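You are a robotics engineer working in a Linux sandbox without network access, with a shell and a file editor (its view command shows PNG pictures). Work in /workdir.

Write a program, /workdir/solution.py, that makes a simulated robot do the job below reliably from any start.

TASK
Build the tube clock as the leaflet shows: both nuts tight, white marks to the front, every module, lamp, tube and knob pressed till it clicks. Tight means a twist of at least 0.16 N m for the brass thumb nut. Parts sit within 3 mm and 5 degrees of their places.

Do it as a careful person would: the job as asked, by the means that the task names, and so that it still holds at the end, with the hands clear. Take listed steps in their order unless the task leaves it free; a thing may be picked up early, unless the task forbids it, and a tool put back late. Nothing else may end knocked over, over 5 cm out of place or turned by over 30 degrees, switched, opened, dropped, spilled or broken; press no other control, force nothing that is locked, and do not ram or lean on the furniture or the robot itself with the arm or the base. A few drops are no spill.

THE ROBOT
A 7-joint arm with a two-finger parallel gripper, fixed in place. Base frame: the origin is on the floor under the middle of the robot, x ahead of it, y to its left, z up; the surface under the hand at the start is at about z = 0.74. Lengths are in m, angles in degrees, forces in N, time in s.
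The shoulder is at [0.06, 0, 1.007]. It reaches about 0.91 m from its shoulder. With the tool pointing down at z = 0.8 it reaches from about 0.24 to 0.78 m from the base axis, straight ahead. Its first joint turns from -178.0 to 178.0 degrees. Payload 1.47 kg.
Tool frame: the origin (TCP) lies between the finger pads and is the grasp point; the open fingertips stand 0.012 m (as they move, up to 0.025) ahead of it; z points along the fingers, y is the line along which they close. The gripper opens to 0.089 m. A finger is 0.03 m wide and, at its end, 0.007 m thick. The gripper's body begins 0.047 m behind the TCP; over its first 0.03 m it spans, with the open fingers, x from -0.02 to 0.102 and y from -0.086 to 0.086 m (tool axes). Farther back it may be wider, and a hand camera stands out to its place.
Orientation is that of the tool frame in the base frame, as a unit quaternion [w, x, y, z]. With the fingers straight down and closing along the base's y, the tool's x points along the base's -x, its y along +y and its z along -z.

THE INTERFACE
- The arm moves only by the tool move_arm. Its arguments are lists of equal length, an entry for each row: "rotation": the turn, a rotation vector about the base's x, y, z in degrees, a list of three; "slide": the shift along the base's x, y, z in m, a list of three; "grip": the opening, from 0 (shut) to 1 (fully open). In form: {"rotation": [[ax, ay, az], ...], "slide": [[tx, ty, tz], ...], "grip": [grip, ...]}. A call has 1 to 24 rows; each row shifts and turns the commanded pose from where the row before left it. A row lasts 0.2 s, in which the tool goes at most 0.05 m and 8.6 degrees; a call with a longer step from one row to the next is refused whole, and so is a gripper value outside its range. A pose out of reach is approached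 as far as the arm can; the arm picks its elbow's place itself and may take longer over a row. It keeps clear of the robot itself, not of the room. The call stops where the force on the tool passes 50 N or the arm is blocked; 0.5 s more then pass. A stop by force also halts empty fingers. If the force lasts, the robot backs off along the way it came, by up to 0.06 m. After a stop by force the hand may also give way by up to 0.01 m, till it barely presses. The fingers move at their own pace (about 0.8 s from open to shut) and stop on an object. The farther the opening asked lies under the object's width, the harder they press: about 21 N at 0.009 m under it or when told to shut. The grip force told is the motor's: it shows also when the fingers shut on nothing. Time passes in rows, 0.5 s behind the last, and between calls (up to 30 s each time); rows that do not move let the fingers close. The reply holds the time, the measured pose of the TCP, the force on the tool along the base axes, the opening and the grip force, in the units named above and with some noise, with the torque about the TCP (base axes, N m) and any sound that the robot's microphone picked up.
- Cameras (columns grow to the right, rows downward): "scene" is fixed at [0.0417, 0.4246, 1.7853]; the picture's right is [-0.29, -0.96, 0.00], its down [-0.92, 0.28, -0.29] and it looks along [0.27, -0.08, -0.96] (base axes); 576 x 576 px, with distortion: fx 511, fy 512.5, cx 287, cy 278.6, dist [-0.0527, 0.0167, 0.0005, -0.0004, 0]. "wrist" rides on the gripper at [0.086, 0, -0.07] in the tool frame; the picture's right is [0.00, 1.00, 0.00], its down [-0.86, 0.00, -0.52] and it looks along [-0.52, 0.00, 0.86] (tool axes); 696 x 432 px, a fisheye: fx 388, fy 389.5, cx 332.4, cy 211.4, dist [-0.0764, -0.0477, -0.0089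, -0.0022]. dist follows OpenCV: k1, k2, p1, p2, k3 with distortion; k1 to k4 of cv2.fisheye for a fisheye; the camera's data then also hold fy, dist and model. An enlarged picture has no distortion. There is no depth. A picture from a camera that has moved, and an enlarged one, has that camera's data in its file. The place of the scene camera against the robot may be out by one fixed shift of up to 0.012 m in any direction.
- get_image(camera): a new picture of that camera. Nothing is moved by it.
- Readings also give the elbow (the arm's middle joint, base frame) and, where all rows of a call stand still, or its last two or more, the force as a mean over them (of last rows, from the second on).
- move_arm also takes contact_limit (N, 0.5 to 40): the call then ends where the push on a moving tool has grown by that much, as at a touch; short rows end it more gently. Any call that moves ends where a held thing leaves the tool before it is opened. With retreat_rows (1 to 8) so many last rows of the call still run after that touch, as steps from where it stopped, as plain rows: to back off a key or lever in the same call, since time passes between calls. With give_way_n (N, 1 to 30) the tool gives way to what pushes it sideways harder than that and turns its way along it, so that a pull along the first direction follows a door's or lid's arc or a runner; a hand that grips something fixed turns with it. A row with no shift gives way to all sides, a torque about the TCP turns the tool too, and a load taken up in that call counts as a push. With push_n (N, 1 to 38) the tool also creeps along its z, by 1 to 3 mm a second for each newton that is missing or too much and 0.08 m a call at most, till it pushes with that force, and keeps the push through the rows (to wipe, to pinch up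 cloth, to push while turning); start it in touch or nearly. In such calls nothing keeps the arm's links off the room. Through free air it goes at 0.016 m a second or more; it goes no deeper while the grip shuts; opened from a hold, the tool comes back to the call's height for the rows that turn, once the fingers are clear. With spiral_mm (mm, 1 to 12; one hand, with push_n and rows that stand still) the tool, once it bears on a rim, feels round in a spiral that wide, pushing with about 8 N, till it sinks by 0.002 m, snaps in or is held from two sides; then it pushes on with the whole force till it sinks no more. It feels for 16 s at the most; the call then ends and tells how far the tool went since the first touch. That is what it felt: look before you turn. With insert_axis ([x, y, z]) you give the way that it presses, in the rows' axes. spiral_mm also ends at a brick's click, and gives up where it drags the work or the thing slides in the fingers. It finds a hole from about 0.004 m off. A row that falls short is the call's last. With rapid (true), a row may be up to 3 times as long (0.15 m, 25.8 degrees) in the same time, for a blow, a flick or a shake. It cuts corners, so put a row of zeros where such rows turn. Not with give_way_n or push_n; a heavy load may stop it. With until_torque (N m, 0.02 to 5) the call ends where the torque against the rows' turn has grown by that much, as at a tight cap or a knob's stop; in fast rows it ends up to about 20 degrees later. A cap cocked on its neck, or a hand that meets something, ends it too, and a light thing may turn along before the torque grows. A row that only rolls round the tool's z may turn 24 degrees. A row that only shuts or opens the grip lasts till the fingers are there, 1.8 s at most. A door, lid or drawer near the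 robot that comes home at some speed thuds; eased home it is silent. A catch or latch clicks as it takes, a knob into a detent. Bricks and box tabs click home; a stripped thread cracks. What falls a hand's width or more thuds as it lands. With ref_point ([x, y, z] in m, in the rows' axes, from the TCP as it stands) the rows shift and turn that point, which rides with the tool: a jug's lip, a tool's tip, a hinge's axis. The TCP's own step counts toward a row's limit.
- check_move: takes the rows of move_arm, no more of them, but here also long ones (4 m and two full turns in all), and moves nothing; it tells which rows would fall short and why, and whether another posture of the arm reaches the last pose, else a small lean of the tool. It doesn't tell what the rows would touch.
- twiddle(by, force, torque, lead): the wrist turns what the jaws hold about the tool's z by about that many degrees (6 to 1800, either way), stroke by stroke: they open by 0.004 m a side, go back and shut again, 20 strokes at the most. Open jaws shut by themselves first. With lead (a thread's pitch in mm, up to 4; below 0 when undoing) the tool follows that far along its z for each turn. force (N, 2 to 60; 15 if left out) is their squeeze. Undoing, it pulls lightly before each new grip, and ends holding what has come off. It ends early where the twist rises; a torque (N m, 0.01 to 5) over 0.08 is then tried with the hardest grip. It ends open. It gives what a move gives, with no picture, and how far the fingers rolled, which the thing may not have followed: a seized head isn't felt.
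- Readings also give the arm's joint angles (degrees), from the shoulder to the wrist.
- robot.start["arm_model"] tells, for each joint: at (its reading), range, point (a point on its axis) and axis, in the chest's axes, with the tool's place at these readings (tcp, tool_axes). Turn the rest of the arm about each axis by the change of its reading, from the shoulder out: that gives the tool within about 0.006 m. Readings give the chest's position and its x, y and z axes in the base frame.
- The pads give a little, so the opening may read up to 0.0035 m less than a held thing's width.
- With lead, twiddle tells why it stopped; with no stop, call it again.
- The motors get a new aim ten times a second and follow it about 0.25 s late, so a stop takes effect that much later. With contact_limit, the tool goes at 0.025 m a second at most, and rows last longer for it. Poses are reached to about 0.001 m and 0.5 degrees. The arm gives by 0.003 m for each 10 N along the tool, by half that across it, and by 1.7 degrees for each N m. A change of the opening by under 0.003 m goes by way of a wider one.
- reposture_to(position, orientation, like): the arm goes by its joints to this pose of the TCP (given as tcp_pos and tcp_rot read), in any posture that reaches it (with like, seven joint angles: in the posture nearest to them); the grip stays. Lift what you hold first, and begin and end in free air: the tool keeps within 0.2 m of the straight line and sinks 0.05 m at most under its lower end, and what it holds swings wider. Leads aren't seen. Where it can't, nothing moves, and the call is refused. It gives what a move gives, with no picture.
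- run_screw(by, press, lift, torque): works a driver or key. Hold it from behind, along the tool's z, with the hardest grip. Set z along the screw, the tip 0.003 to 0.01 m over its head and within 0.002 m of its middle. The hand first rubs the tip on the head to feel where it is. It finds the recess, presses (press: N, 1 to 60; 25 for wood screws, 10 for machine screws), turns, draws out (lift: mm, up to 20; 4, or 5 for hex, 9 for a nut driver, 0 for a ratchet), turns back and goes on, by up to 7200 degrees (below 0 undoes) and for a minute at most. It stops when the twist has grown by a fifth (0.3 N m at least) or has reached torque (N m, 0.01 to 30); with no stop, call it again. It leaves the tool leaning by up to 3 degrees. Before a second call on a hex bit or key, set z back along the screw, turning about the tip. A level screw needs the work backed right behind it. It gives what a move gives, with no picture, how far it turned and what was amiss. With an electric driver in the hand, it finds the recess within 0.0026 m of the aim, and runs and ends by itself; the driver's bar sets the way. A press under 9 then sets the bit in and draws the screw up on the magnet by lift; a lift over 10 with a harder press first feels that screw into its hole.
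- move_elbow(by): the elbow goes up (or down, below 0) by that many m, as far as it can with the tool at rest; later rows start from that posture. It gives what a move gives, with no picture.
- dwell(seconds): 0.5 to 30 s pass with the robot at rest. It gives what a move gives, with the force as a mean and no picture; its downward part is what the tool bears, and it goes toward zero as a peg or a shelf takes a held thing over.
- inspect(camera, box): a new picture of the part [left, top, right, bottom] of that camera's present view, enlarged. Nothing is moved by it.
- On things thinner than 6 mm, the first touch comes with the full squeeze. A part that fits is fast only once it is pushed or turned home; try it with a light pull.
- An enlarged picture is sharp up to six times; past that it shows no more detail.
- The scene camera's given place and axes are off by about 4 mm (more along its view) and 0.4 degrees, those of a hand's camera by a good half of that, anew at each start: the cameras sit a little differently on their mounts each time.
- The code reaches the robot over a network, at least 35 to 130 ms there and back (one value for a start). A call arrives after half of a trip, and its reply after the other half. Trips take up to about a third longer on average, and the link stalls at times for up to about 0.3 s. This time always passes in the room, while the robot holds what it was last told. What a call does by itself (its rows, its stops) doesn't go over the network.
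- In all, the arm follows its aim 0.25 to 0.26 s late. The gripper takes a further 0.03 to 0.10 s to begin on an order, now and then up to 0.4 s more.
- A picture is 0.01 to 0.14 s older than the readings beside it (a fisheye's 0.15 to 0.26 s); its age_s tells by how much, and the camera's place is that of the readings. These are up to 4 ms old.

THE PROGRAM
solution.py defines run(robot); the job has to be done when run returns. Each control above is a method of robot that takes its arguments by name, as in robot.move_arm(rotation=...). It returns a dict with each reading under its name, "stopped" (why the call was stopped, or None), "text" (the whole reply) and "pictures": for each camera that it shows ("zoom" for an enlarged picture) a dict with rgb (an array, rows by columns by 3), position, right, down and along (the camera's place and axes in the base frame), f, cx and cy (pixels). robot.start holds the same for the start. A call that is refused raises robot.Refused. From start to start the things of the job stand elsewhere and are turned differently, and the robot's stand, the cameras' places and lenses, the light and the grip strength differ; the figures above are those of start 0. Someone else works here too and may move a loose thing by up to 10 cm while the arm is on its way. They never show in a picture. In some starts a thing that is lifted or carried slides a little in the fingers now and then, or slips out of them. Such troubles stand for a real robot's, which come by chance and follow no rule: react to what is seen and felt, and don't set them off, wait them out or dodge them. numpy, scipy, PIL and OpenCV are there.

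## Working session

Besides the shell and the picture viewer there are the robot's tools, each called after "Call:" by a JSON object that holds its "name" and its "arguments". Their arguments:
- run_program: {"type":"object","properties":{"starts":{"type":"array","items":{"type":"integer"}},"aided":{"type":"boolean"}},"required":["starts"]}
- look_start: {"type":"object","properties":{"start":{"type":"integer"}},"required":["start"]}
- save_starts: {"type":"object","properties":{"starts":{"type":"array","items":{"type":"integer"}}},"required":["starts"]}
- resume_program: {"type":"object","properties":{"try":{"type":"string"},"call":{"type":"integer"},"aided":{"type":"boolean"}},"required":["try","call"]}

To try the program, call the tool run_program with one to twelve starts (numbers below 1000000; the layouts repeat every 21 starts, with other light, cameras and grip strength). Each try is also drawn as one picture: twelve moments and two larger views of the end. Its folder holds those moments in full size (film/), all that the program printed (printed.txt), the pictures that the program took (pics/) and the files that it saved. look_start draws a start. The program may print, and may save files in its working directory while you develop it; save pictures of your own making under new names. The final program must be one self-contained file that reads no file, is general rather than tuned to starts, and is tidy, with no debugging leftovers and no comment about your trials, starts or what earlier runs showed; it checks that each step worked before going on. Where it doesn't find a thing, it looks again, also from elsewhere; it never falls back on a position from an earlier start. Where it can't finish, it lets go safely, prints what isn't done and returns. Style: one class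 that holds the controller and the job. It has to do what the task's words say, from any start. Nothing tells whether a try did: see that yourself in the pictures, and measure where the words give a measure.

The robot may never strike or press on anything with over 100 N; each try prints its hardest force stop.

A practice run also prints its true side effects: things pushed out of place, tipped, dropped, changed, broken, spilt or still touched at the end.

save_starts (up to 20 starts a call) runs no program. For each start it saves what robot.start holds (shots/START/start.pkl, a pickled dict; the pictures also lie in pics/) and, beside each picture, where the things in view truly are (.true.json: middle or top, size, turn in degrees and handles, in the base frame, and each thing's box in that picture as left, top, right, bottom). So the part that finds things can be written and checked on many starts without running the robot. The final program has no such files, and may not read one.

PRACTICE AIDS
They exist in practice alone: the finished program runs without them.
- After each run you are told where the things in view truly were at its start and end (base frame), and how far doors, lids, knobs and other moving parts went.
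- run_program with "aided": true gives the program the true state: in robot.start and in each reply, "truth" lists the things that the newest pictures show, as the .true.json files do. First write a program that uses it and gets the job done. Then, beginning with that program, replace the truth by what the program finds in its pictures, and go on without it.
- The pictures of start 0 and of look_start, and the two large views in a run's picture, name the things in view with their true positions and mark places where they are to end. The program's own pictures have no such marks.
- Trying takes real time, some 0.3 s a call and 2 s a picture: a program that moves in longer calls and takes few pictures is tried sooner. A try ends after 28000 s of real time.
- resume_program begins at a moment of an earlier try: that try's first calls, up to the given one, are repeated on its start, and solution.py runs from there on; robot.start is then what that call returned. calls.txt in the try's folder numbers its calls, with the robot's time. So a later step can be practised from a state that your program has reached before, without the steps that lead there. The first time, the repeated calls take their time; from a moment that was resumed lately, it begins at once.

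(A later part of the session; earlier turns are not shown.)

```bash
cd /workdir && ls && wc -l src/* && cat mk.sh && cat src/p0_math.py src/p1_shape.py
```

```text
mk.sh
pics
runs
shots
solution.py
src
src_bak1
start0
tmp
   73 src/dev_arm.py
   68 src/dev_tail.py
   87 src/p0_math.py
   99 src/p1_shape.py
  135 src/p2_parts.py
   45 src/p2b_hand.py
  142 src/p3_fit.py
  301 src/p4_find.py
   86 src/p4b_kit.py
  172 src/p5_plan.py
  497 src/p6_job.py
 1705 total
#!/bin/bash
cd /workdir/src; cat p0_math.py p1_shape.py p2_parts.py p2b_hand.py p3_fit.py p4_find.py p4b_kit.py p5_plan.py p6_job.py $1 > ../solution.py; cd ..; python -c "import solution" && wc -l solution.py
import functools
import itertools
from types import SimpleNamespace as Record

import cv2
import numpy as np
from scipy.spatial import ConvexHull
from scipy.spatial.transform import Rotation

# ---------------------------------------------------------------------------
# Frames. Lengths are in mm and angles in degrees; a pose is a 4 x 4 matrix.
# ---------------------------------------------------------------------------
X, Y, Z = np.eye(3)


def length(v):
    return np.sqrt(np.einsum("...i,...i", v, v))


def unit(v):
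    return np.asarray(v, float) / (length(v)[..., None] + 1e-12)


def wrap(angle):
    return (angle + 180.0) % 360.0 - 180.0


def heading(v):
    return np.degrees(np.arctan2(v[..., 1], v[..., 0]))


def angle_between(a, b):
    return np.degrees(np.arccos(np.clip(np.sum(unit(a) * unit(b), axis=-1), -1, 1)))


def pose(at=(0, 0, 0), axes=np.eye(3)):
    T = np.tile(np.eye(4), (*np.broadcast_shapes(np.shape(at)[:-1], np.shape(axes)[:-2]), 1, 1))
    T[..., :3, 3], T[..., :3, :3] = at, axes
    return T


def shift(x=0.0, y=0.0, z=0.0):
    return pose((x, y, z))


def turn(axis, angle=1.0):
    """The turn about an axis; several axes or several angles give several turns."""
    vector = np.asarray(axis, float) * np.asarray(angle, float)[..., None]
    return pose(axes=Rotation.from_rotvec(vector, degrees=True).as_matrix())


def turn_of(T):
    return Rotation.from_matrix(T[..., :3, :3]).as_rotvec(degrees=True)


def swing(a, b):
    """The shortest turn that takes direction a to direction b."""
    return turn(unit(np.cross(a, b) + 1e-7 * X), angle_between(a, b))


def nudge(step):
    """A pose from three shifts and a rotation vector."""
    step = np.asarray(step, float)
    return pose(step[..., :3]) @ turn(step[..., 3:])


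def inv(T):
    return np.linalg.inv(T)


def apply(T, points):
    return np.asarray(points, float) @ np.swapaxes(T[..., :3, :3], -1, -2) + (
        T[:3, 3] if T.ndim == 2 else T[..., None, :3, 3])


def moved(T, by):
    return pose(by) @ T


def tilt_of(T):
    return angle_between(T[..., :3, 2], Z)


# The tool pointing down, with its camera on the +x side.
DOWN = turn(X, 180)
# The hand camera's nominal place on the tool (x right, y down, z along).
MOUNT = pose((85.5, 0, -70.4), np.array([[0, 1, 0], [-0.856, 0, -0.517], [-0.517, 0, 0.856]]).T)


# ---------------------------------------------------------------------------
# Shapes: convex solids, with the rims of holes drawn on their faces.
# ---------------------------------------------------------------------------
def circle(r, x=0.0, y=0.0, sides=36):
    a = (np.arange(sides) + 0.5) * 2 * np.pi / sides
    return np.c_[x + r * np.cos(a), y + r * np.sin(a)]


def oblong(span, width, x=0.0, y=0.0, taper=0.0):
    a, b = span / 2, width / 2
    return np.array([[-a, -b], [a, -b], [a - taper, b], [taper - a, b]]) + (x, y)


def level(outline, z):
    return np.c_[outline, np.full(len(outline), float(z))]


def prism(outline, low, high):
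    return np.vstack([level(outline, low), level(outline, high)])


def lathe(*profile):
    return np.vstack([level(circle(r), z) for r, z in profile])


def dots(a, b, step):
    n = max(1, int(round(length(b - a) / step)))
    return a + np.outer((np.arange(n) + 0.5) / n, b - a)


def solid(corners, colour="black", edges="all"):
    """A convex body. The edges that show are 'all', those of the 'top', its 'outline' or 'none'."""
    hull, middle = ConvexHull(corners), (corners.min(0) + corners.max(0)) / 2
    return Record(corners=corners, hull=hull, colour=colour, edges=edges, middle=middle,
                  radius=length(corners - middle).max(), planes=np.unique(hull.equations.round(5), axis=0))


def inside(body, points, margin=0.0):
    return (points @ body.planes[:, :3].T + body.planes[:, 3]).max(1) < margin


def shape(solids, holes=(), step=1.0):
    """Samples the edges and the skin of solids. A hole is (radius, x, the height of a rim, +1 if it faces up)."""
    edges, skin = [], []
    for index, body in enumerate(solids):
        hull, normals = body.hull, body.hull.equations[:, :3]
        for i, k in itertools.product(range(len(normals)), range(3 * (body.edges != "none"))):
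            j = hull.neighbors[i, k]
            flat = normals[i] @ normals[j]
            if j > i and flat < 0.9998 and (body.edges != "top" or max(normals[i, 2], normals[j, 2]) > 0.99):
                a, b = hull.points[np.delete(hull.simplices[i], k)]
                sharp = flat < 0.85 and body.edges != "outline"
                edges += [[*p, *unit(b - a), *normals[i], *normals[j], sharp] for p in dots(a, b, step)]
        a, b, c = hull.points[hull.simplices].transpose(1, 0, 2)
        area = length(np.cross(b - a, c - a)) / 2
        count = np.arange(int(area.sum() / (1.6 * step) ** 2) + 1) + 0.5
        face = np.searchsorted(np.cumsum(area), count / len(count) * area.sum())
        u, v = np.sqrt(count * 0.7549 % 1)[:, None], (count * 0.5698 % 1)[:, None]
        points = (1 - u) * a[face] + u * (1 - v) * b[face] + u * v * c[face]
        skin.append(np.c_[points, normals[face], np.full(len(face), index)])
    skin = np.vstack(skin)
    for index, body in enumerate(solids):
        if body.colour != "glass":
            skin = skin[(skin[:, 6] == index) | ~inside(body, skin[:, :3] + 0.1 * skin[:, 3:6])]
    for r, x, z, up in holes:
        rim = level(circle(r, x), z)
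        for a, b in zip(rim, np.roll(rim, -1, axis=0)):
            edges += [[*p, *unit(b - a), *up * Z, *up * Z, True] for p in dots(a, b, step)]
        skin = skin[length(skin[:, :2] - (x, 0)) > r]
    return Record(solids=solids, edges=np.array(edges).reshape(-1, 13), skin=skin,
                  corners=np.vstack([body.corners for body in solids]))


def hidden(solids, eye, points):
    """Which points the opaque solids hide from the eye."""
    covered = np.zeros(len(points), bool)
    reach, ray = length(eye - points)[:, None], unit(eye - points)
    offsets, radii = np.array([body.middle for body in solids]) - eye, np.array([body.radius for body in solids])
    close = (offsets @ ray.T) ** 2 > (np.sum(offsets ** 2, axis=1) - radii ** 2)[:, None]
    for k in np.flatnonzero(close.any(1)):
        planes, near = solids[k].planes, np.flatnonzero(close[k] & ~covered)
        if len(near) and solids[k].colour != "glass":
            rate = planes[:, :3] @ ray[near].T + 1e-9
            cross = -(planes[:, :3] @ points[near].T + planes[:, 3:] + 0.05) / rate
            enter = np.where(rate < 0, cross, 0).max(0, initial=0.3)
            covered[near] = enter < np.where(rate > 0, cross, reach[near].T).min(0)
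    return covered


def contour(form, eye):
    """The edge samples of a shape that show from the eye, and their directions."""
    e = form.edges
    ray = eye - e[:, :3]
    first, second = np.sum(ray * e[:, 6:9], 1) > 0, np.sum(ray * e[:, 9:12], 1) > 0
    e = e[(first != second) | (first & (e[:, 12] > 0))]
    e = e[~hidden(form.solids, eye, e[:, :3])]
    return e[:, :3], e[:, 3:6]
```

```bash
cd /workdir && cat src/p2_parts.py src/p2b_hand.py
```

```text
# ---------------------------------------------------------------------------
# The kit. Its frame has the origin on the mat under the middle of the socket
# row, x to the clock's right and y to its back. A part's frame has the origin
# at its foot and -y to its front.
# ---------------------------------------------------------------------------
def keyed(r, flat):
    """The outline of a tube's plug or socket: round at the back, flat at the front."""
    a, x = np.radians(np.arange(0, 181, 36)), r - flat * np.tan(np.radians(18))
    return np.vstack([r * np.c_[np.cos(a), np.sin(a)], [[-x, -flat], [x, -flat]]])


def bulb(r, low, shoulder, top):
    return lathe((r, low), *[(r * np.cos(a), shoulder + (top - shoulder) * np.sin(a))
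                             for a in np.radians([0, 20, 40, 60, 80])])


def mark(r, width, low, high):
    return solid(prism(oblong(width, 0.6, y=0.3 - r), low, high), "white")


def module(colour, plug, *solids):
    return shape([solid(prism(oblong(44, 28), 7, 8.6), colour),
                  solid(prism(oblong(plug, 6, taper=1.8), 0, 7), "black", "none"), *solids])


def rod(r, start, end, z):
    return apply(shift(z=z) @ turn(Y, 90), lathe((r, start), (r, end)))


def rests_of(form, middle):
    """The ways in which a shape can lie on a plane: poses with its middle over the origin."""
    hull, rests = ConvexHull(form.corners), []
    for corners, plane in zip(hull.points[hull.simplices], hull.equations):
        shares = np.linalg.solve((corners - middle).T, plane[:3])
        T = shift(z=-plane[:3] @ middle - plane[3]) @ swing(plane[:3], -Z) @ pose(-middle)
        if shares.min() > -1e-3 * shares.max() and all(angle_between(T[2, :3], R[2, :3]) > 5 for R in rests):
            rests.append(T)
    return np.array(rests)


def pinch(across, start, end, closing=None):
    """A hold along a line from start to end, whose two sides lie 'across' away from it."""
    closing = unit(across if closing is None else closing)
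    return Record(across=across, ends=np.array([start, end], float), closing=closing, width=2 * across @ closing)


def part(form, colours, grips, is_round=False, keyed=False, clicks=False):
    """colours are those to look for; grips are the pinches that hold it."""
    middle = (form.corners.min(0) + form.corners.max(0)) / 2 * Z
    weight = form.skin[:, 2].mean() * Z
    probes = [form.skin[form.skin[:, 6] == index] for index in range(len(form.solids))]
    probes = [p[np.linspace(0, len(p) - 1, 10 + 170 * len(p) // len(form.skin)).astype(int)] for p in probes]
    return Record(**vars(form), colours=colours, grips=grips, is_round=is_round, keyed=keyed, clicks=clicks, middle=middle,
                  size=np.ptp(form.corners, axis=0), rests=rests_of(form, weight), probes=np.vstack(probes),
                  rims=form.edges[(np.arange(300) * 0.618034 % 1 * len(form.edges)).astype(int)])


TUBE_X, LAMP_X, STUD_X, SHAFT_X = (-114, -78, -18, 18, 78, 114), (-48, 48), (-152, 152), (-138, 138)
CARD_GRIPS = [pinch(14 * Y, (-22, 0, 7.8), (22, 0, 7.8)), pinch(22 * X, (0, -14, 7.8), (0, 14, 7.8))]
PARTS = {
    "fascia": part(shape([solid(prism(oblong(332, 44), 0, 4), "brass")],
                         [(r, x, z, up) for r, row in ((14.05, TUBE_X), (7.5, LAMP_X), (3.45, STUD_X)) for x in row
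                          for z, up in ((4, 1), (0, -1))], 2.0),
                   ["brass"], [pinch(22 * Y, (-14, 0, 2), (14, 0, 2), Y + lean * Z) for lean in (0, -0.2, 0.2)]),
    "red module": part(module("red", 28, solid(prism(oblong(19.7, 17.75), 8.6, 22.6), "black", "outline"),
                              solid(prism(oblong(11.7, 18), 8.6, 22.8), "yellow", "top"),
                              solid(prism(circle(3.7, -16, 4.4), 8.6, 19.7), "blue", "outline")),
                       ["red"], CARD_GRIPS, keyed=True, clicks=True),
    "blue module": part(module("blue", 21, solid(lathe((11.35, 8.6), (11.35, 16.6)), "black", "outline"),
                               solid(lathe((10, 16.6), (10, 17.6)), "steel", "top"),
                               solid(prism(oblong(6.5, 9.9, 16.2), 8.6, 10.6), "black", "outline")),
                        ["blue"], CARD_GRIPS, keyed=True, clicks=True),
    "yellow module": part(module("yellow", 17, solid(prism(oblong(24, 16), 8.6, 18.4), "white", "outline"),
                                 solid(rod(4.5, -21, 21, 16)), solid(rod(5.2, 12, 19, 16), "orange", "outline")),
                          ["yellow"], CARD_GRIPS, keyed=True, clicks=True),
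    "tube": part(shape([solid(lathe((13, 8.3), (13, 21.7))), solid(bulb(12.65, 21.7, 63.3, 75), "glass", "outline"),
                        solid(prism(keyed(7, 4.1), 0, 8.3), "black", "none"), mark(13.15, 4.3, 10.8, 19.5),
                        *[solid(lathe((10.5, z - 0.5), (10.5, z)), "mica", "top") for z in (25.5, 61)]]),
                 ["black", "glass"], [pinch(12.7 * Y, 22 * Z, 62 * Z), pinch(37.5 * Z, (-3, 0, 37.5), (3, 0, 37.5))],
                 is_round=True, keyed=True, clicks=True),
    "lamp": part(shape([solid(lathe((6.35, 8), (6.35, 21.5))), solid(bulb(6.15, 21.5, 56, 62), "glass", "outline"),
                        solid(lathe((2.8, 0), (2.8, 8)), "black", "none"), mark(6.45, 3.4, 10, 19.3),
                        *[solid(lathe((2.5, z - 1.65), (2.5, z + 1.65)), "orange", "outline") for z in (35.5, 50.6)]]),
                 ["orange"], [pinch(6.15 * Y, 22 * Z, 55 * Z)], is_round=True, keyed=True, clicks=True),
    "nut": part(shape([solid(lathe((12, 6.5), (12, 16)), "brass"), solid(lathe((7, 0), (7, 6.5)), "brass")],
                      [(3, 0, 16, 1), (3, 0, 0, -1)]),
                ["brass"], [pinch(12 * Y, 6.5 * Z, 16 * Z)], is_round=True),
    "knob": part(shape([solid(lathe((11.2, 0), (11.2, 15.5), (10, 17.3)), "cream")], [(7.5, 0, 17.3, 1), (3.2, 0, 0, -1)]),
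                 ["cream"], [pinch(11.1 * Y, 0 * Z, 15.5 * Z)], is_round=True, clicks=True),
    "spacer": part(shape([solid(lathe((6.8, 0), (6.8, 14)), "brass")], [(3.9, 0, 14, 1), (3.9, 0, 0, -1)]),
                   ["brass"], [pinch(6.8 * Y, 0 * Z, 14 * Z)], is_round=True),
}
REVERSIBLE = ("spacer", "fascia")
BOARD = shape([solid(prism(keyed(11.6, 8.5) + (x, 0), 24, 36), "white", "top") for x in TUBE_X]
              + [solid(prism(oblong(11.5, 9.7, x), 24, 36), "white", "top") for x in LAMP_X]
              + [solid(prism(oblong(span, 13, x, 60, 3.9), 24, 32.9), colour, "top")
                 for span, x, colour in ((39.2, -72.7, "red"), (31.8, 0, "blue"), (27.7, 72.9, "yellow"))], step=1.5)
MAT = oblong(860, 340, y=8)
TABLE = -12.0
MAT_SLAB = solid(prism(MAT, TABLE, 0), "mat", "none")


def fixture(outline, top, colour, low=0.0):
    return solid(prism(outline, low, top), colour, "none")


FIXTURES = shape([
    MAT_SLAB,
    fixture(oblong(346, 127, y=28), 22, "walnut"), fixture(oblong(336, 115, y=28), 24, "pcb", 22), *BOARD.solids,
    *[fixture(oblong(30, 10, 163 * side, y), 8, "wood") for side in (-1, 1) for y in (-39.5, 95.5)],
    *[fixture(oblong(10, 34, 177.5 * side, y), 8, "wood") for side in (-1, 1) for y in (-27, 83)],
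    *[fixture(circle(3, x, sides=12), 47.5, "steel", 24) for x in STUD_X],
    *[fixture(circle(3, x, 60, 12), 45, "steel", 24) for x in SHAFT_X],
    *[fixture(oblong(12.5, 12.5, x, 60), 31, "steel", 24) for x in SHAFT_X],
    *[fixture(oblong(156, 24, x, 18), 12, "black") for x in (-315, 315)],
    *[fixture(oblong(17, 17, x, -57), 12, "black") for x in (-375, 375)],
    fixture(oblong(42, 17, -255, 108), 12, "black"), fixture(oblong(17, 35, -345, 108), 12, "black"),
    fixture(oblong(31, 17, 255, 108), 12, "black"),
    *[fixture(oblong(8, 56, x, -110), 14, "wood") for x in (-135, 135)],
    *[fixture(circle(2.2, x, -107, 8), 8, "wood") for x in (-310, -250, 250, 310)]], step=2.5)

# Where the parts belong on the clock, in the leaflet's order.
SEATS = {
    "red module": [shift(-72.7, 60, 26)], "blue module": [shift(0, 60, 26)], "yellow module": [shift(72.9, 60, 26)],
    "spacer": [shift(x, 0, 24) for x in STUD_X], "fascia": [shift(0, 0, 38)], "nut": [shift(x, 0, 42) for x in STUD_X],
    "lamp": [shift(x, 0, 28) for x in LAMP_X], "tube": [shift(x, 0, 27.5) for x in TUBE_X],
    "knob": [shift(x, 60, 36) for x in SHAFT_X]}
# The holes, slots and rests on the mat in which a part stands upright.
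HOLDERS = {
    "red module": [shift(-255, 108, 5)], "blue module": [shift(-345, 108, 5) @ turn(Z, 90)],
    "yellow module": [shift(255, 108, 5)], "fascia": [shift(0, -110, 14)],
    "lamp": [shift(x, -57, 4) for x in (-375, 375)],
    "tube": [shift(x, 18, 3.5) for x in (-380, -315, -250, 250, 315, 380)]}


# ---------------------------------------------------------------------------
# The hand, in the tool frame.
# ---------------------------------------------------------------------------
WIDEST = 88.5
PAD = np.array([[-15.5, -40], [15.5, -40], [15.5, -2], [13.5, 0], [-13.5, 0], [-15.5, -2]])


def finger_reach(width):
    """How far the fingertips stand ahead of the TCP."""
    return np.sqrt(55 ** 2 - (width / 2 - 10) ** 2) - 30


def block(x, y, z):
    return np.array(list(itertools.product(x, y, z)), float)


def finger(width):
    """The corners of a finger's pad, its holder and its links."""
    y, tip = width / 2, finger_reach(width)
    links = [(y + 2, tip - 42), (y + 6, tip - 33), (y + 21, tip - 35), (y + 36, tip - 55),
             (54 + 0.39 * width, -38 - 0.3 * width), (54 + 0.39 * width, -95), (0, -60)]
    return [np.array([(x, y + out, tip + z) for x, z in PAD for out in (0, 6.5)]),
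            block((-8, 8), (y + 6, y + 13), (tip - 45, tip - 8)),
            np.array([(x, y, z) for y, z in links for x in (-15, 15)])]


@functools.cache
def fingers(narrow, wide):
    """The room that the fingers sweep between two openings."""
    swept = [np.vstack(pair) * (1, side, 1) for pair in zip(finger(narrow), finger(wide)) for side in (-1, 1)]
    return shape([solid(corners) for corners in swept], step=6)


PALM = shape([solid(np.vstack([block((-26, 26), (-53, 53), [-44]), block((-40, 40), (-53, 53), (-130, -150))])),
              solid(block((30, 113), (-17, 17), (-60, -104))), solid(block((-62, -30), (-19, 19), (-75, -138))),
              solid(prism(circle(45, sides=8), -230, -150))], step=11)


@functools.cache
def hand_points(narrow, wide):
    forms = fingers(narrow, wide), PALM
    points = np.vstack([points[:, :3] for form in forms for points in (form.corners, form.edges, form.skin)])
    return points[(points[:, 2] > -80) | (length(points[:, :2]) > 42)]
```

```bash
cd /workdir && cat src/p3_fit.py src/p4_find.py
```

```text
# ---------------------------------------------------------------------------
# Reliefs: the height of what stands on the table, in cells of 1 mm.
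# ---------------------------------------------------------------------------
RELIEF_CORNER, RELIEF_SIZE = np.array([-640, -400]), np.array([1281, 841])


def cell_of(points):
    return np.clip((points[..., :2] - RELIEF_CORNER + 0.5).astype(int), 0, RELIEF_SIZE - 1)


def height_under(relief, points):
    cell = cell_of(points)
    return relief[cell[..., 0], cell[..., 1]]


def with_solids(relief, solids, T=np.eye(4)):
    relief = relief.copy()
    for body in solids:
        planes, cells = body.planes @ inv(T) + (0, 0, 1e-9, 0), cell_of(apply(T, body.corners))
        box = tuple(slice(low, high + 1) for low, high in zip(cells.min(0), cells.max(0)))
        z = -((np.moveaxis(np.mgrid[box], 0, -1) + RELIEF_CORNER) @ planes[:, :2].T + planes[:, 3]) / planes[:, 2]
        top, bottom = z[..., planes[:, 2] > 0].min(-1), z[..., planes[:, 2] < 0].max(-1)
        relief[box] = np.where(top >= bottom, np.maximum(top, relief[box]), relief[box])
    return relief


def widened(relief, margin):
    """Lets what is high grow sideways by the margin, or shrink if that is below 0."""
    disc = cv2.getStructuringElement(cv2.MORPH_ELLIPSE, (2 * abs(margin) + 1, 2 * abs(margin) + 1))
    return (cv2.dilate if margin > 0 else cv2.erode)(relief, disc)


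def headroom(relief, points, poses):
    """How far the points, put at each pose, could sink before they touch the relief."""
    points = apply(poses, points)
    return (points[..., 2] - height_under(relief, points)).min(-1)


FLOOR = with_solids(np.full(RELIEF_SIZE, TABLE, np.float32), [MAT_SLAB])
BARE_KIT = with_solids(FLOOR, FIXTURES.solids)


# ---------------------------------------------------------------------------
# Fitting shapes to the edges in pictures. A view has image, f, centre, camera
# (its pose) and hand (the fingers that may hide things, as a shape and a pose).
# ---------------------------------------------------------------------------
def project(view, points, T=np.eye(4)):
    """Pixels of points that are given in the frame T."""
    p = apply(inv(view.camera) @ T, points)
    return view.centre + view.f * p[..., :2] / np.maximum(p[..., 2:], 1.0)


def sample(image, pixels, border=cv2.BORDER_REPLICATE):
    flat = pixels.reshape(-1, 2).astype(np.float32)
    grid = np.vstack([flat, np.zeros((-len(flat) % 512 or 512, 2), np.float32)]).reshape(-1, 512, 2)
    values = cv2.remap(image, grid, None, cv2.INTER_LINEAR, borderMode=border)
    return values.reshape(-1, *image.shape[2:])[:len(flat)].reshape(*pixels.shape[:-1], *image.shape[2:])


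def in_frame(view, points):
    pixels = project(view, points)
    return np.all((pixels > 3) & (pixels < np.array(view.image.shape[1::-1]) - 4), axis=-1)


def in_sight(view, points, others=()):
    """Which points lie in the picture and behind neither the hand nor the other (shape, pose) pairs."""
    seen = in_frame(view, points)
    for form, T in [*others, *view.hand]:
        if seen.any():
            seen[seen] = ~hidden(form.solids, apply(inv(T), view.camera[:3, 3]), apply(inv(T), points[seen]))
    return seen


def edge_samples(view, form, T, others=()):
    """The shape's visible edge points (own frame), with their pixels and normals in the picture."""
    points, tangents = contour(form, apply(inv(T), view.camera[:3, 3]))
    seen = in_sight(view, apply(T, points), others)
    points, tangents = points[seen], tangents[seen]
    pixels = project(view, points, T)
    along = unit(project(view, points + 0.1 * tangents, T) - pixels)
    return points, pixels, along[:, ::-1] * (-1, 1)


def edge_matches(view, form, T, span, others=()):
    """Looks across each model edge, up to span mm, for the picture's edge."""
    points, pixels, normals = edge_samples(view, form, T, others)
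    scale = view.f / length(apply(T, points) - view.camera[:3, 3])
    reach = int(np.ceil(max(span * scale.mean(), 2.0))) + 2 if len(points) else 3
    steps = np.arange(-reach - 1, reach + 2.0)
    sideways = normals[:, ::-1] * (1, -1)
    profile = np.mean([sample(view.image, (pixels + k * sideways)[:, None] + steps[:, None] * normals[:, None])
                       for k in (-2, 0, 2)], axis=0)
    slope = length(profile[:, 2:] - profile[:, :-2])
    contrast = slope / (25 + np.maximum(profile[:, 2:], profile[:, :-2]).mean(2))
    peak = (slope[:, 1:-1] >= slope[:, :-2]) & (slope[:, 1:-1] > slope[:, 2:])
    offsets = steps[2:-2]
    strength = peak * contrast[:, 1:-1] ** 2 / (contrast[:, 1:-1] ** 2 + 0.09 ** 2)
    best = np.argmax(strength * np.exp(-(offsets / reach) ** 2), axis=1)
    row = np.arange(len(points))
    before, top, after = (slope[row, best + k] for k in range(3))
    offset = offsets[best] + np.clip(0.5 * (before - after) / (before - 2 * top + after - 1e-6), -0.5, 0.5)
    return Record(points=points, normals=normals, pixels=pixels + offset[:, None] * normals,
                  weight=strength[row, best], scale=scale, miss=offset / scale)


def misses(view, match, T):
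    return np.sum((project(view, match.points, T) - match.pixels) * match.normals, axis=1) / match.scale


def solve(residual, weight, x, stiffness, width):
    """Robust Gauss-Newton steps; stiffness draws x toward zero."""
    for _ in range(4):
        r = residual(x)
        J = np.stack([residual(x + 0.01 * e) - r for e in np.eye(len(x))], axis=1) / 0.01
        w = weight / (1 + (r / width) ** 2) ** 2
        x = x - np.linalg.solve(J.T @ (w[:, None] * J) + np.diag(stiffness), J.T @ (w * r) + stiffness * x)
    return x


def fit(views, form, T, frame, stiffness, others=(), spans=(2.5, 1.5, 0.8, 0.5)):
    """Shifts and turns the pose T, along and about the frame's axes, till the shape's edges lie on the pictures'."""
    def place(x):
        return frame @ nudge(x) @ inv(frame) @ T

    def residual(x):
        there = place(x)
        return np.concatenate([misses(view, match, there) for view, match in zip(views, matches)])

    x = np.zeros(6)
    for span in spans:
        matches = [edge_matches(view, form, place(x), span, others) for view in views]
        x = solve(residual, np.concatenate([match.weight for match in matches]), x, np.array(stiffness), 0.6 * span)
    return place(x)


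def edge_support(views, form, T, others=(), slack=0.45):
    """The share of the shape's visible edges that the pictures bear out."""
    matches = [edge_matches(view, form, T, 2 * slack, others) for view in views]
    votes = np.concatenate([m.weight * np.exp(-(m.miss / np.maximum(slack, 1.2 / m.scale)) ** 2) for m in matches])
    return votes.sum() / max(len(votes), 40)


# ---------------------------------------------------------------------------
# Finding parts by their colours. A tint is (warmth, greenness, lightness):
# logarithms of the light, taken against the mat's own colour.
# ---------------------------------------------------------------------------
# A material's tints, and how far they spread: along the hue, across it and in lightness.
MATERIALS = {
    "mat": [((0, 0, 0), (0.3, 0.2, 2.0))],
    "wood": [((2.0, 0.05, 0.2), (0.5, 0.33, 1.7)), ((1.7, 0.35, 1.2), (0.55, 0.35, 0.7))],
    "black": [((0.4, -0.1, -3.0), (0.9, 0.4, 1.6))],
    "pcb": [((0.6, -0.2, -1.5), (0.6, 0.35, 3.5))],
    "walnut": [((1.4, -0.45, -2.5), (1.2, 0.35, 1.7))],
    "glass": [((0.95, 0, -1.0), (0.65, 0.3, 2.4))],
    "mica": [((1.2, 0, -0.6), (0.5, 0.25, 2.2))],
    "white": [((0.7, -0.1, 0.4), (0.55, 0.35, 2.0))],
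    "steel": [((0.8, -0.15, 0), (0.55, 0.35, 2.2))],
    "cream": [((1.45, 0.3, 0.3), (0.75, 0.4, 2.0))],
    "brass": [((2.9, 1.0, -0.5), (1.7, 0.9, 3.0)), ((1.1, 0.6, 1.6), (1.1, 0.6, 0.6))],
    "yellow": [((3.6, 2.0, 0), (2.2, 0.6, 2.5))],
    "red": [((3.2, -2.5, -2.5), (2.8, 0.6, 2.5))],
    "blue": [((-2.2, -0.7, -2.0), (1.7, 0.55, 2.0))],
    "orange": [((2.9, -0.6, -1.3), (1.4, 0.35, 1.6))],
}


def light_of(rgb):
    """Undoes the camera's tone curve."""
    return -np.log(1 - (np.asarray(rgb, np.float32) / 255) ** 2.2 / 1.03)


def draw_maps(view, mat):
    """Gives a view its small maps, of about a pixel to the mm: the tints, and the grain of its edges.

    The grain holds the cosine and sine of twice an edge's direction, scaled by how clear the edge is."""
    size = round(len(view.image) * view.distance / view.f)
    small = cv2.resize(view.image, (size, size), interpolation=cv2.INTER_AREA)
    down, across = np.gradient(small, axis=(0, 1)) / (25 + small.mean(2, keepdims=True))
    field = np.stack([down ** 2 - across ** 2, -2 * down * across], axis=-1).sum(2)
    view.grain = cv2.GaussianBlur(field / (np.sum(down ** 2 + across ** 2, axis=2)[..., None] + 0.008), (0, 0), 0.8)
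    view.tints, view.maps = tints_of(small, mat), {}


def on_map(view, points, T=np.eye(4)):
    return (project(view, points, T) + 0.5) * (len(view.tints) / len(view.image)) - 0.5


def tints_of(rgb, mat):
    red, green, blue = np.moveaxis(np.log(light_of(rgb) / mat + 0.02), -1, 0)
    return np.stack([red - blue, 2 * green - red - blue, green], axis=-1).astype(np.float32)


def likeness(tints, material):
    like = 0.0
    for middle, spread in MATERIALS[material]:
        axes = turn(Z, heading(np.array(middle)))[:3, :3] / spread
        like = np.maximum(like, 1 / (1 + np.sum(((tints - np.float32(middle)) @ np.float32(axes)) ** 2, axis=-1) ** 3))
    return like


def silhouette(view, solids, T=np.eye(4), margin=1):
    """Where the solids show, in the view's small maps."""
    mask = np.zeros(view.tints.shape[:2], np.uint8)
    for body in solids:
        pixels = np.clip(on_map(view, body.corners, T), -2000, 2000)
        cv2.fillConvexPoly(mask, cv2.convexHull((pixels * 8).astype(np.int32)), 1, shift=3)
    return widened(mask, margin) > 0


def evidence(view, material):
    """A map from 1, where the view shows the material and not what lies bare there, to -1."""
    if "bare" not in view.maps:
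        bare = np.maximum(likeness(view.tints, "mat"), likeness(view.tints, "wood") * ~silhouette(view, [MAT_SLAB], margin=-2))
        for colour in {body.colour for body in FIXTURES.solids} - {"mat"}:
            there = silhouette(view, [body for body in FIXTURES.solids if body.colour == colour], margin=2)
            bare[there] = np.maximum(bare[there], likeness(view.tints[there], colour))
        view.maps["bare"] = bare
    like, bare = likeness(view.tints, material), view.maps["bare"]
    return like * (1 - 1.1 * bare) - (1 - like) * (0.6 + 0.4 * bare)


def cover(view, known):
    """Weighs each pixel: not at all on the hand, and against any new find on the known (shape, pose) pairs."""
    view.weight, view.taken = np.ones(view.tints.shape[:2], np.float32), np.zeros(view.tints.shape[:2], bool)
    for form, T in known:
        if in_frame(view, apply(T, form.skin[::20, :3])).any():
            view.taken |= silhouette(view, form.solids, T)
    view.weight[view.taken] = 0.5
    for form, T in view.hand:
        view.weight[silhouette(view, form.solids, T, 3)] = 0
    view.proofs = {}


def proof(view, material):
    """The weighed evidence and its weight, as the two layers of a map."""
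    if material not in view.maps:
        view.maps[material] = evidence(view, material)
    if material not in view.proofs:
        view.proofs[material] = np.dstack([np.where(view.taken, -0.1, view.maps[material]) * view.weight, view.weight])
    return view.proofs[material]


def bare_table(views):
    """The relief's cells that hold the mat, or in which some view shows the table's wood."""
    cells = np.dstack([*np.mgrid[:RELIEF_SIZE[0], :RELIEF_SIZE[1]] + RELIEF_CORNER[:, None, None], np.full(RELIEF_SIZE, TABLE)])
    bare = FLOOR > TABLE
    for view in views:
        wood = cv2.GaussianBlur(np.float32(likeness(view.tints, "wood") * view.weight), (0, 0), 1.5)
        bare |= sample(wood, on_map(view, cells), cv2.BORDER_CONSTANT) > 0.5
    return widened(widened(np.uint8(bare), -4), 4) > 0


def clutter_of(bare):
    """A relief that safely covers whatever large things stand on the table: they rise steeply from their feet."""
    taken = widened(widened(np.uint8(~bare), -24), 24)
    taken[:, :cell_of(MAT)[:, 1].min() - 10] = 0
    depth = cv2.distanceTransform(taken, cv2.DIST_L2, 3)
    return np.where(taken, np.minimum(90 + 2.5 * depth, 280), TABLE).astype(np.float32)


def colour_merit(views, part, poses):
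    """How well the pictures show the part's colours at each of the poses, from about -1 to 1."""
    votes, seen = np.zeros((2, len(poses)))
    points, normals, index = part.probes[:, :3], part.probes[:, 3:6], part.probes[:, 6]
    for view in views:
        eyes = apply(inv(poses), view.camera[None, :3, 3])
        facing = np.maximum(unit(eyes - points.mean(0))[:, 0] @ normals.T, 0)
        pixels = on_map(view, points, poses)
        total = sum(np.einsum("pn,pnk->kp", facing[:, index == k],
                              sample(proof(view, body.colour), pixels[:, index == k], cv2.BORDER_CONSTANT))
                    for k, body in enumerate(part.solids))
        votes += total[0] / (len(points) / 4)
        seen += total[1] / facing.sum(1)
    return votes / np.maximum(seen, min(len(views), 1.5) * min(1.0, 150 / part.size.max()))


def outline_merit(views, part, poses):
    """How well the pictures' edges run along the part's at each of the poses, from about -1 to 1."""
    votes, seen = np.zeros((2, len(poses)))
    e = part.rims
    for view in views:
        rays = unit(apply(inv(poses), view.camera[None, :3, 3])[:, 0] - part.middle)
        first, second = rays @ e[:, 6:9].T, rays @ e[:, 9:12].T
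        index, k = np.nonzero((np.maximum(first, second) > -0.1) & ((np.minimum(first, second) < 0.1) | (e[:, 12] > 0)))
        pixels, ahead = on_map(view, np.stack([e[k, :3], e[k, :3] + e[k, 3:6]], axis=1), poses[index]).swapaxes(0, 1)
        x, y = unit(ahead - pixels).T
        weight = sample(view.weight * ~view.taken, pixels, cv2.BORDER_CONSTANT) / np.bincount(index)[index]
        cosine, sine = sample(view.grain, pixels).T
        votes += np.bincount(index, weight * (cosine * (x * x - y * y) + sine * 2 * x * y), len(poses))
        seen += np.bincount(index, weight, len(poses))
    return votes / np.maximum(seen, min(len(views), 1.5) * min(1.0, 150 / part.size.max()))


def showing(views, point, radius=0.0):
    """The views that take in a place."""
    return [view for view in views if in_frame(view, point + radius * np.array([0 * X, X, -X, Y, -Y])).any()]


def likely_places(views, part, colour, ground, room):
    """Yields the places in the room (a mask of cells) where the views show a patch of the colour, the best first."""
    radius = 2.0 if colour == "orange" else part.size[1] / 4
    heights = np.array([above for above in (7, 15, 28, 42) if above < 0.7 * part.size[2] + 5])
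    grid = np.moveaxis(np.mgrid[-560:560:3.0, -230:330:3.0], 0, -1)
    grid = grid[height_under(room, grid)]
    points = np.stack([np.c_[grid, height_under(ground, grid) + above] for above in heights])
    total = np.zeros((*points.shape[:-1], 2), np.float32)
    for view in views:
        patches, around = (cv2.GaussianBlur(proof(view, colour), (0, 0), radius * k / 1.5) for k in (1, 4))
        patches[..., 0] -= 0.7 * np.maximum(around[..., 0] + 0.2, 0)
        seen = in_frame(view, points)
        total[seen] += sample(patches, on_map(view, points[seen]))
    merit = total[..., 0] / np.maximum(total[..., 1], min(len(views), 1.7)) - heights[:, None] ** 2 / 9000
    merit[total[..., 1] < 0.3] = -1
    while merit.max() > -0.4:
        place = points[np.unravel_index(np.argmax(merit), merit.shape)]
        merit[:, length(grid - place[:2]) < max(18, 0.3 * part.size.max())] = -1
        yield Record(colour=colour, at=place)


def rough_merit(views, part, poses):
    return outline_merit(views, part, poses) + 0.5 * colour_merit(views, part, poses)


def hunt(views, part, place, ground, rng):
    """By random search, a few unlike poses that suit the pictures and bring the part's colour near a place."""
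    count, tilts, large = 1500, tilt_of(part.rests), part.size.max() > 30
    odds = 1 / (np.abs(tilts - tilts[:, None]) < 8).sum(1)
    lean = rng.normal(0, 22, (count, 3)) * (rng.random((count, 1)) < 0.3 * large) * (1, 1, 0)
    poses = turn(Z, rng.uniform(0, 360, count)) @ turn(lean) @ part.rests[rng.choice(len(odds), count, p=odds / odds.sum())]
    points, bodies = part.probes[:, :3], [part.solids[int(k)] for k in part.probes[:, 6]]
    anchors = rng.choice(points[[body.colour == place.colour for body in bodies]], (count, 1))
    poses = moved(poses, place.at - apply(poses, anchors)[:, 0] + rng.normal(0, 3, (count, 3)))
    poses = moved(poses, -np.outer(headroom(ground, points, poses), Z))
    arm = np.array([np.delete(part.size, k).max() / 2 for k in range(3)])
    spread = np.r_[3 + part.size / 25, np.minimum(np.degrees(3.5 / arm), 15 if large else 5)]
    unplugged = points[[body.edges != "none" for body in bodies]]
    for share in (1.3, 1, 0.7, 0.5, 0.35, 0.2, 0):
        gap = np.minimum(np.abs(headroom(ground, points, poses)), np.abs(headroom(ground, unplugged, poses)))
        merit = rough_merit(views, part, poses) - 0.015 * gap
        poses, merit = poses[np.argsort(-merit)], -np.sort(-merit)
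        niche = np.round(1.4 * poses[:, 2, :3] * (Z if part.is_round else 1)) @ (9, 3, 1)
        rank = np.cumsum(niche[:, None] == niche, axis=1).diagonal()
        best, leaders = poses[rank <= 10][:30], poses[(rank == 1) & (merit > max(0.3, 0.75 * merit[0]))][:3]
        steps = pose(part.middle) @ nudge(rng.normal(0, 1, (10 * len(best), 6)) * spread * share) @ pose(-part.middle)
        poses = np.concatenate([best, np.repeat(best, 10, axis=0) @ steps])
    return leaders


def middle_of(part, T):
    return apply(T, part.middle)


def gap_under(kind, T, ground):
    """How far a part is above the ground, or above the holder or seat that it is in."""
    gaps = [T[2, 3] - place[2, 3] for place in SEATS[kind] + HOLDERS.get(kind, [])
            if length((T - place)[:2, 3]) < (3 if tilt_of(T) < 5 else 8)]
    points = np.vstack([PARTS[kind].corners, PARTS[kind].edges[::5, :3]])
    return min([headroom(ground, points, T), *gaps], key=abs)


def settled(kind, T, ground):
    """The pose made level with the part's nearest way of resting, and put on what bears it."""
    part = PARTS[kind]
    up, ups = T[2, :3], part.rests[:, 2, :3]
    if part.is_round:
        ups = (turn(Z, heading(up) - heading(ups))[:, :3, :3] @ ups[..., None])[..., 0]
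    frame = pose(middle_of(part, T))
    T = frame @ swing(T[:3, :3] @ ups[np.argmin(angle_between(ups, up))], Z) @ inv(frame) @ T
    gap = gap_under(kind, T, ground)
    return moved(T, (0, 0, -gap * (abs(gap) < 9)))


def mark_spin(views, part, T, others):
    """The turn about its axis that brings a tube's or lamp's mark where it shows, and the mark's contrast."""
    spins = np.arange(0, 360, 2.0)
    r = part.size[0] / 2
    rings = apply(T @ turn(Z, spins), [(0, -r - 0.3, z) for z in (12.5, 14, 15.5, 17)])
    flank = int(round(np.degrees(3.4 / r) / 2))
    contrast = np.full((len(views), len(spins)), np.nan)
    for k, view in enumerate(views):
        facing = np.sum(unit(view.camera[:3, 3] - rings[:, 0]) * -(T @ turn(Z, spins))[:, :3, 1], axis=1)
        seen = in_sight(view, rings.reshape(-1, 3), others).reshape(-1, 4).all(1) & (facing > 0.15)
        light = np.log(sample(view.image, project(view, rings)).min(-1) + 12).min(1)
        core = np.minimum(np.roll(light, flank // 4), np.roll(light, -(flank // 4)))
        step = core - np.maximum(np.roll(light, flank), np.roll(light, -flank))
        contrast[k, seen] = step[seen]
    votes = np.nansum(contrast, 0) / np.maximum(np.isfinite(contrast).sum(0), 1)
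    votes = sum(np.roll(votes, k) for k in (-1, 0, 1)) / 3
    return spins[np.argmax(votes)], votes.max()


def refine(views, kind, T, ground, others, spans=(2.5, 1.5, 0.8, 0.5)):
    """Fits a part to the pictures, starting from the pose T. Gives its pose and how well that is borne out."""
    part = PARTS[kind]

    def fitted(T, free, spans):
        frame = pose(middle_of(part, T)) @ turn(Z, heading(T[:3, 2]))
        lying = part.is_round and abs(T[2, 2]) < 0.1
        stiffness = (0.3, 0.3, 0.3, 0.02, 0.02, 0.02) if free else (0.3, 0.3, 60, 0.02 if lying else 1e5, 1e5, 0.02)
        T = fit(views, part, T, frame, stiffness, others, spans)
        afloat = min(0.2, 0.03 * max(0, abs(gap_under(kind, T, ground)) - 2))
        return Record(kind=kind, T=T, support=edge_support(views, part, T, others) - 0.04 * free - afloat)

    free = fitted(T, True, spans)
    finds = [free, fitted(settled(kind, free.T, ground), False, spans[1:]), fitted(settled(kind, T, ground), False, spans)]
    find = max(finds, key=lambda find: find.support)
    find.merit = find.support + 0.25 * colour_merit(views, part, find.T[None])[0] + 0.04 * find.T[2, 2]
    return find


def flipped(part, T):
    return T @ pose(part.middle) @ turn(Z if part.keyed and not part.is_round else X, 180) @ pose(-part.middle)


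def appraise(views, kind, poses, ground, others):
    """The best fit from any of the poses, also with the part the other way round, and with its mark sought."""
    part = PARTS[kind]
    find = max((refine(views, kind, T, ground, others) for T in poses), key=lambda find: find.merit)
    if kind not in REVERSIBLE:
        find = max(find, refine(views, kind, flipped(part, find.T), ground, others), key=lambda find: find.merit)
    elif tilt_of(find.T) > 90:
        find.T = flipped(part, find.T)
    spin, contrast = mark_spin(views, part, find.T, others) if part.keyed and part.is_round else (0, 0)
    if contrast > 0.3:
        find = refine(views, kind, find.T @ turn(Z, spin), ground, others, (1.2, 0.8, 0.5))
    find.mark, find.done = contrast, False
    return find


def slid(view, part, T, pads, others):
    """The pose of a held part, which may have slid between the pads (a frame like the tool's) or turned about them."""
    steps = np.mgrid[-6:7:1.5, :1, -6:13:1.5, :1, -24:25:3, :1].reshape(6, -1).T
    poses = pads @ nudge(steps) @ inv(pads) @ T
    guess = poses[np.argmax(rough_merit([view], part, poses) - 0.006 * length(steps * (1, 0, 1, 0, 0.4, 0)))]
    fits = [fit([view], part, start, pads, (3, 100, 3, 1e5, 0.3, 1e5), others, (1.5, 1, 0.6, 0.5)) for start in (T, guess)]
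    supports = [edge_support([view], part, option, others) for option in (T, *fits)]
    SLID_LOG.append((T, fits, supports, pads))
    return (T, *fits)[np.argmax(np.array(supports) - (0, 0.05, 0.1))]


SLID_LOG = []
```

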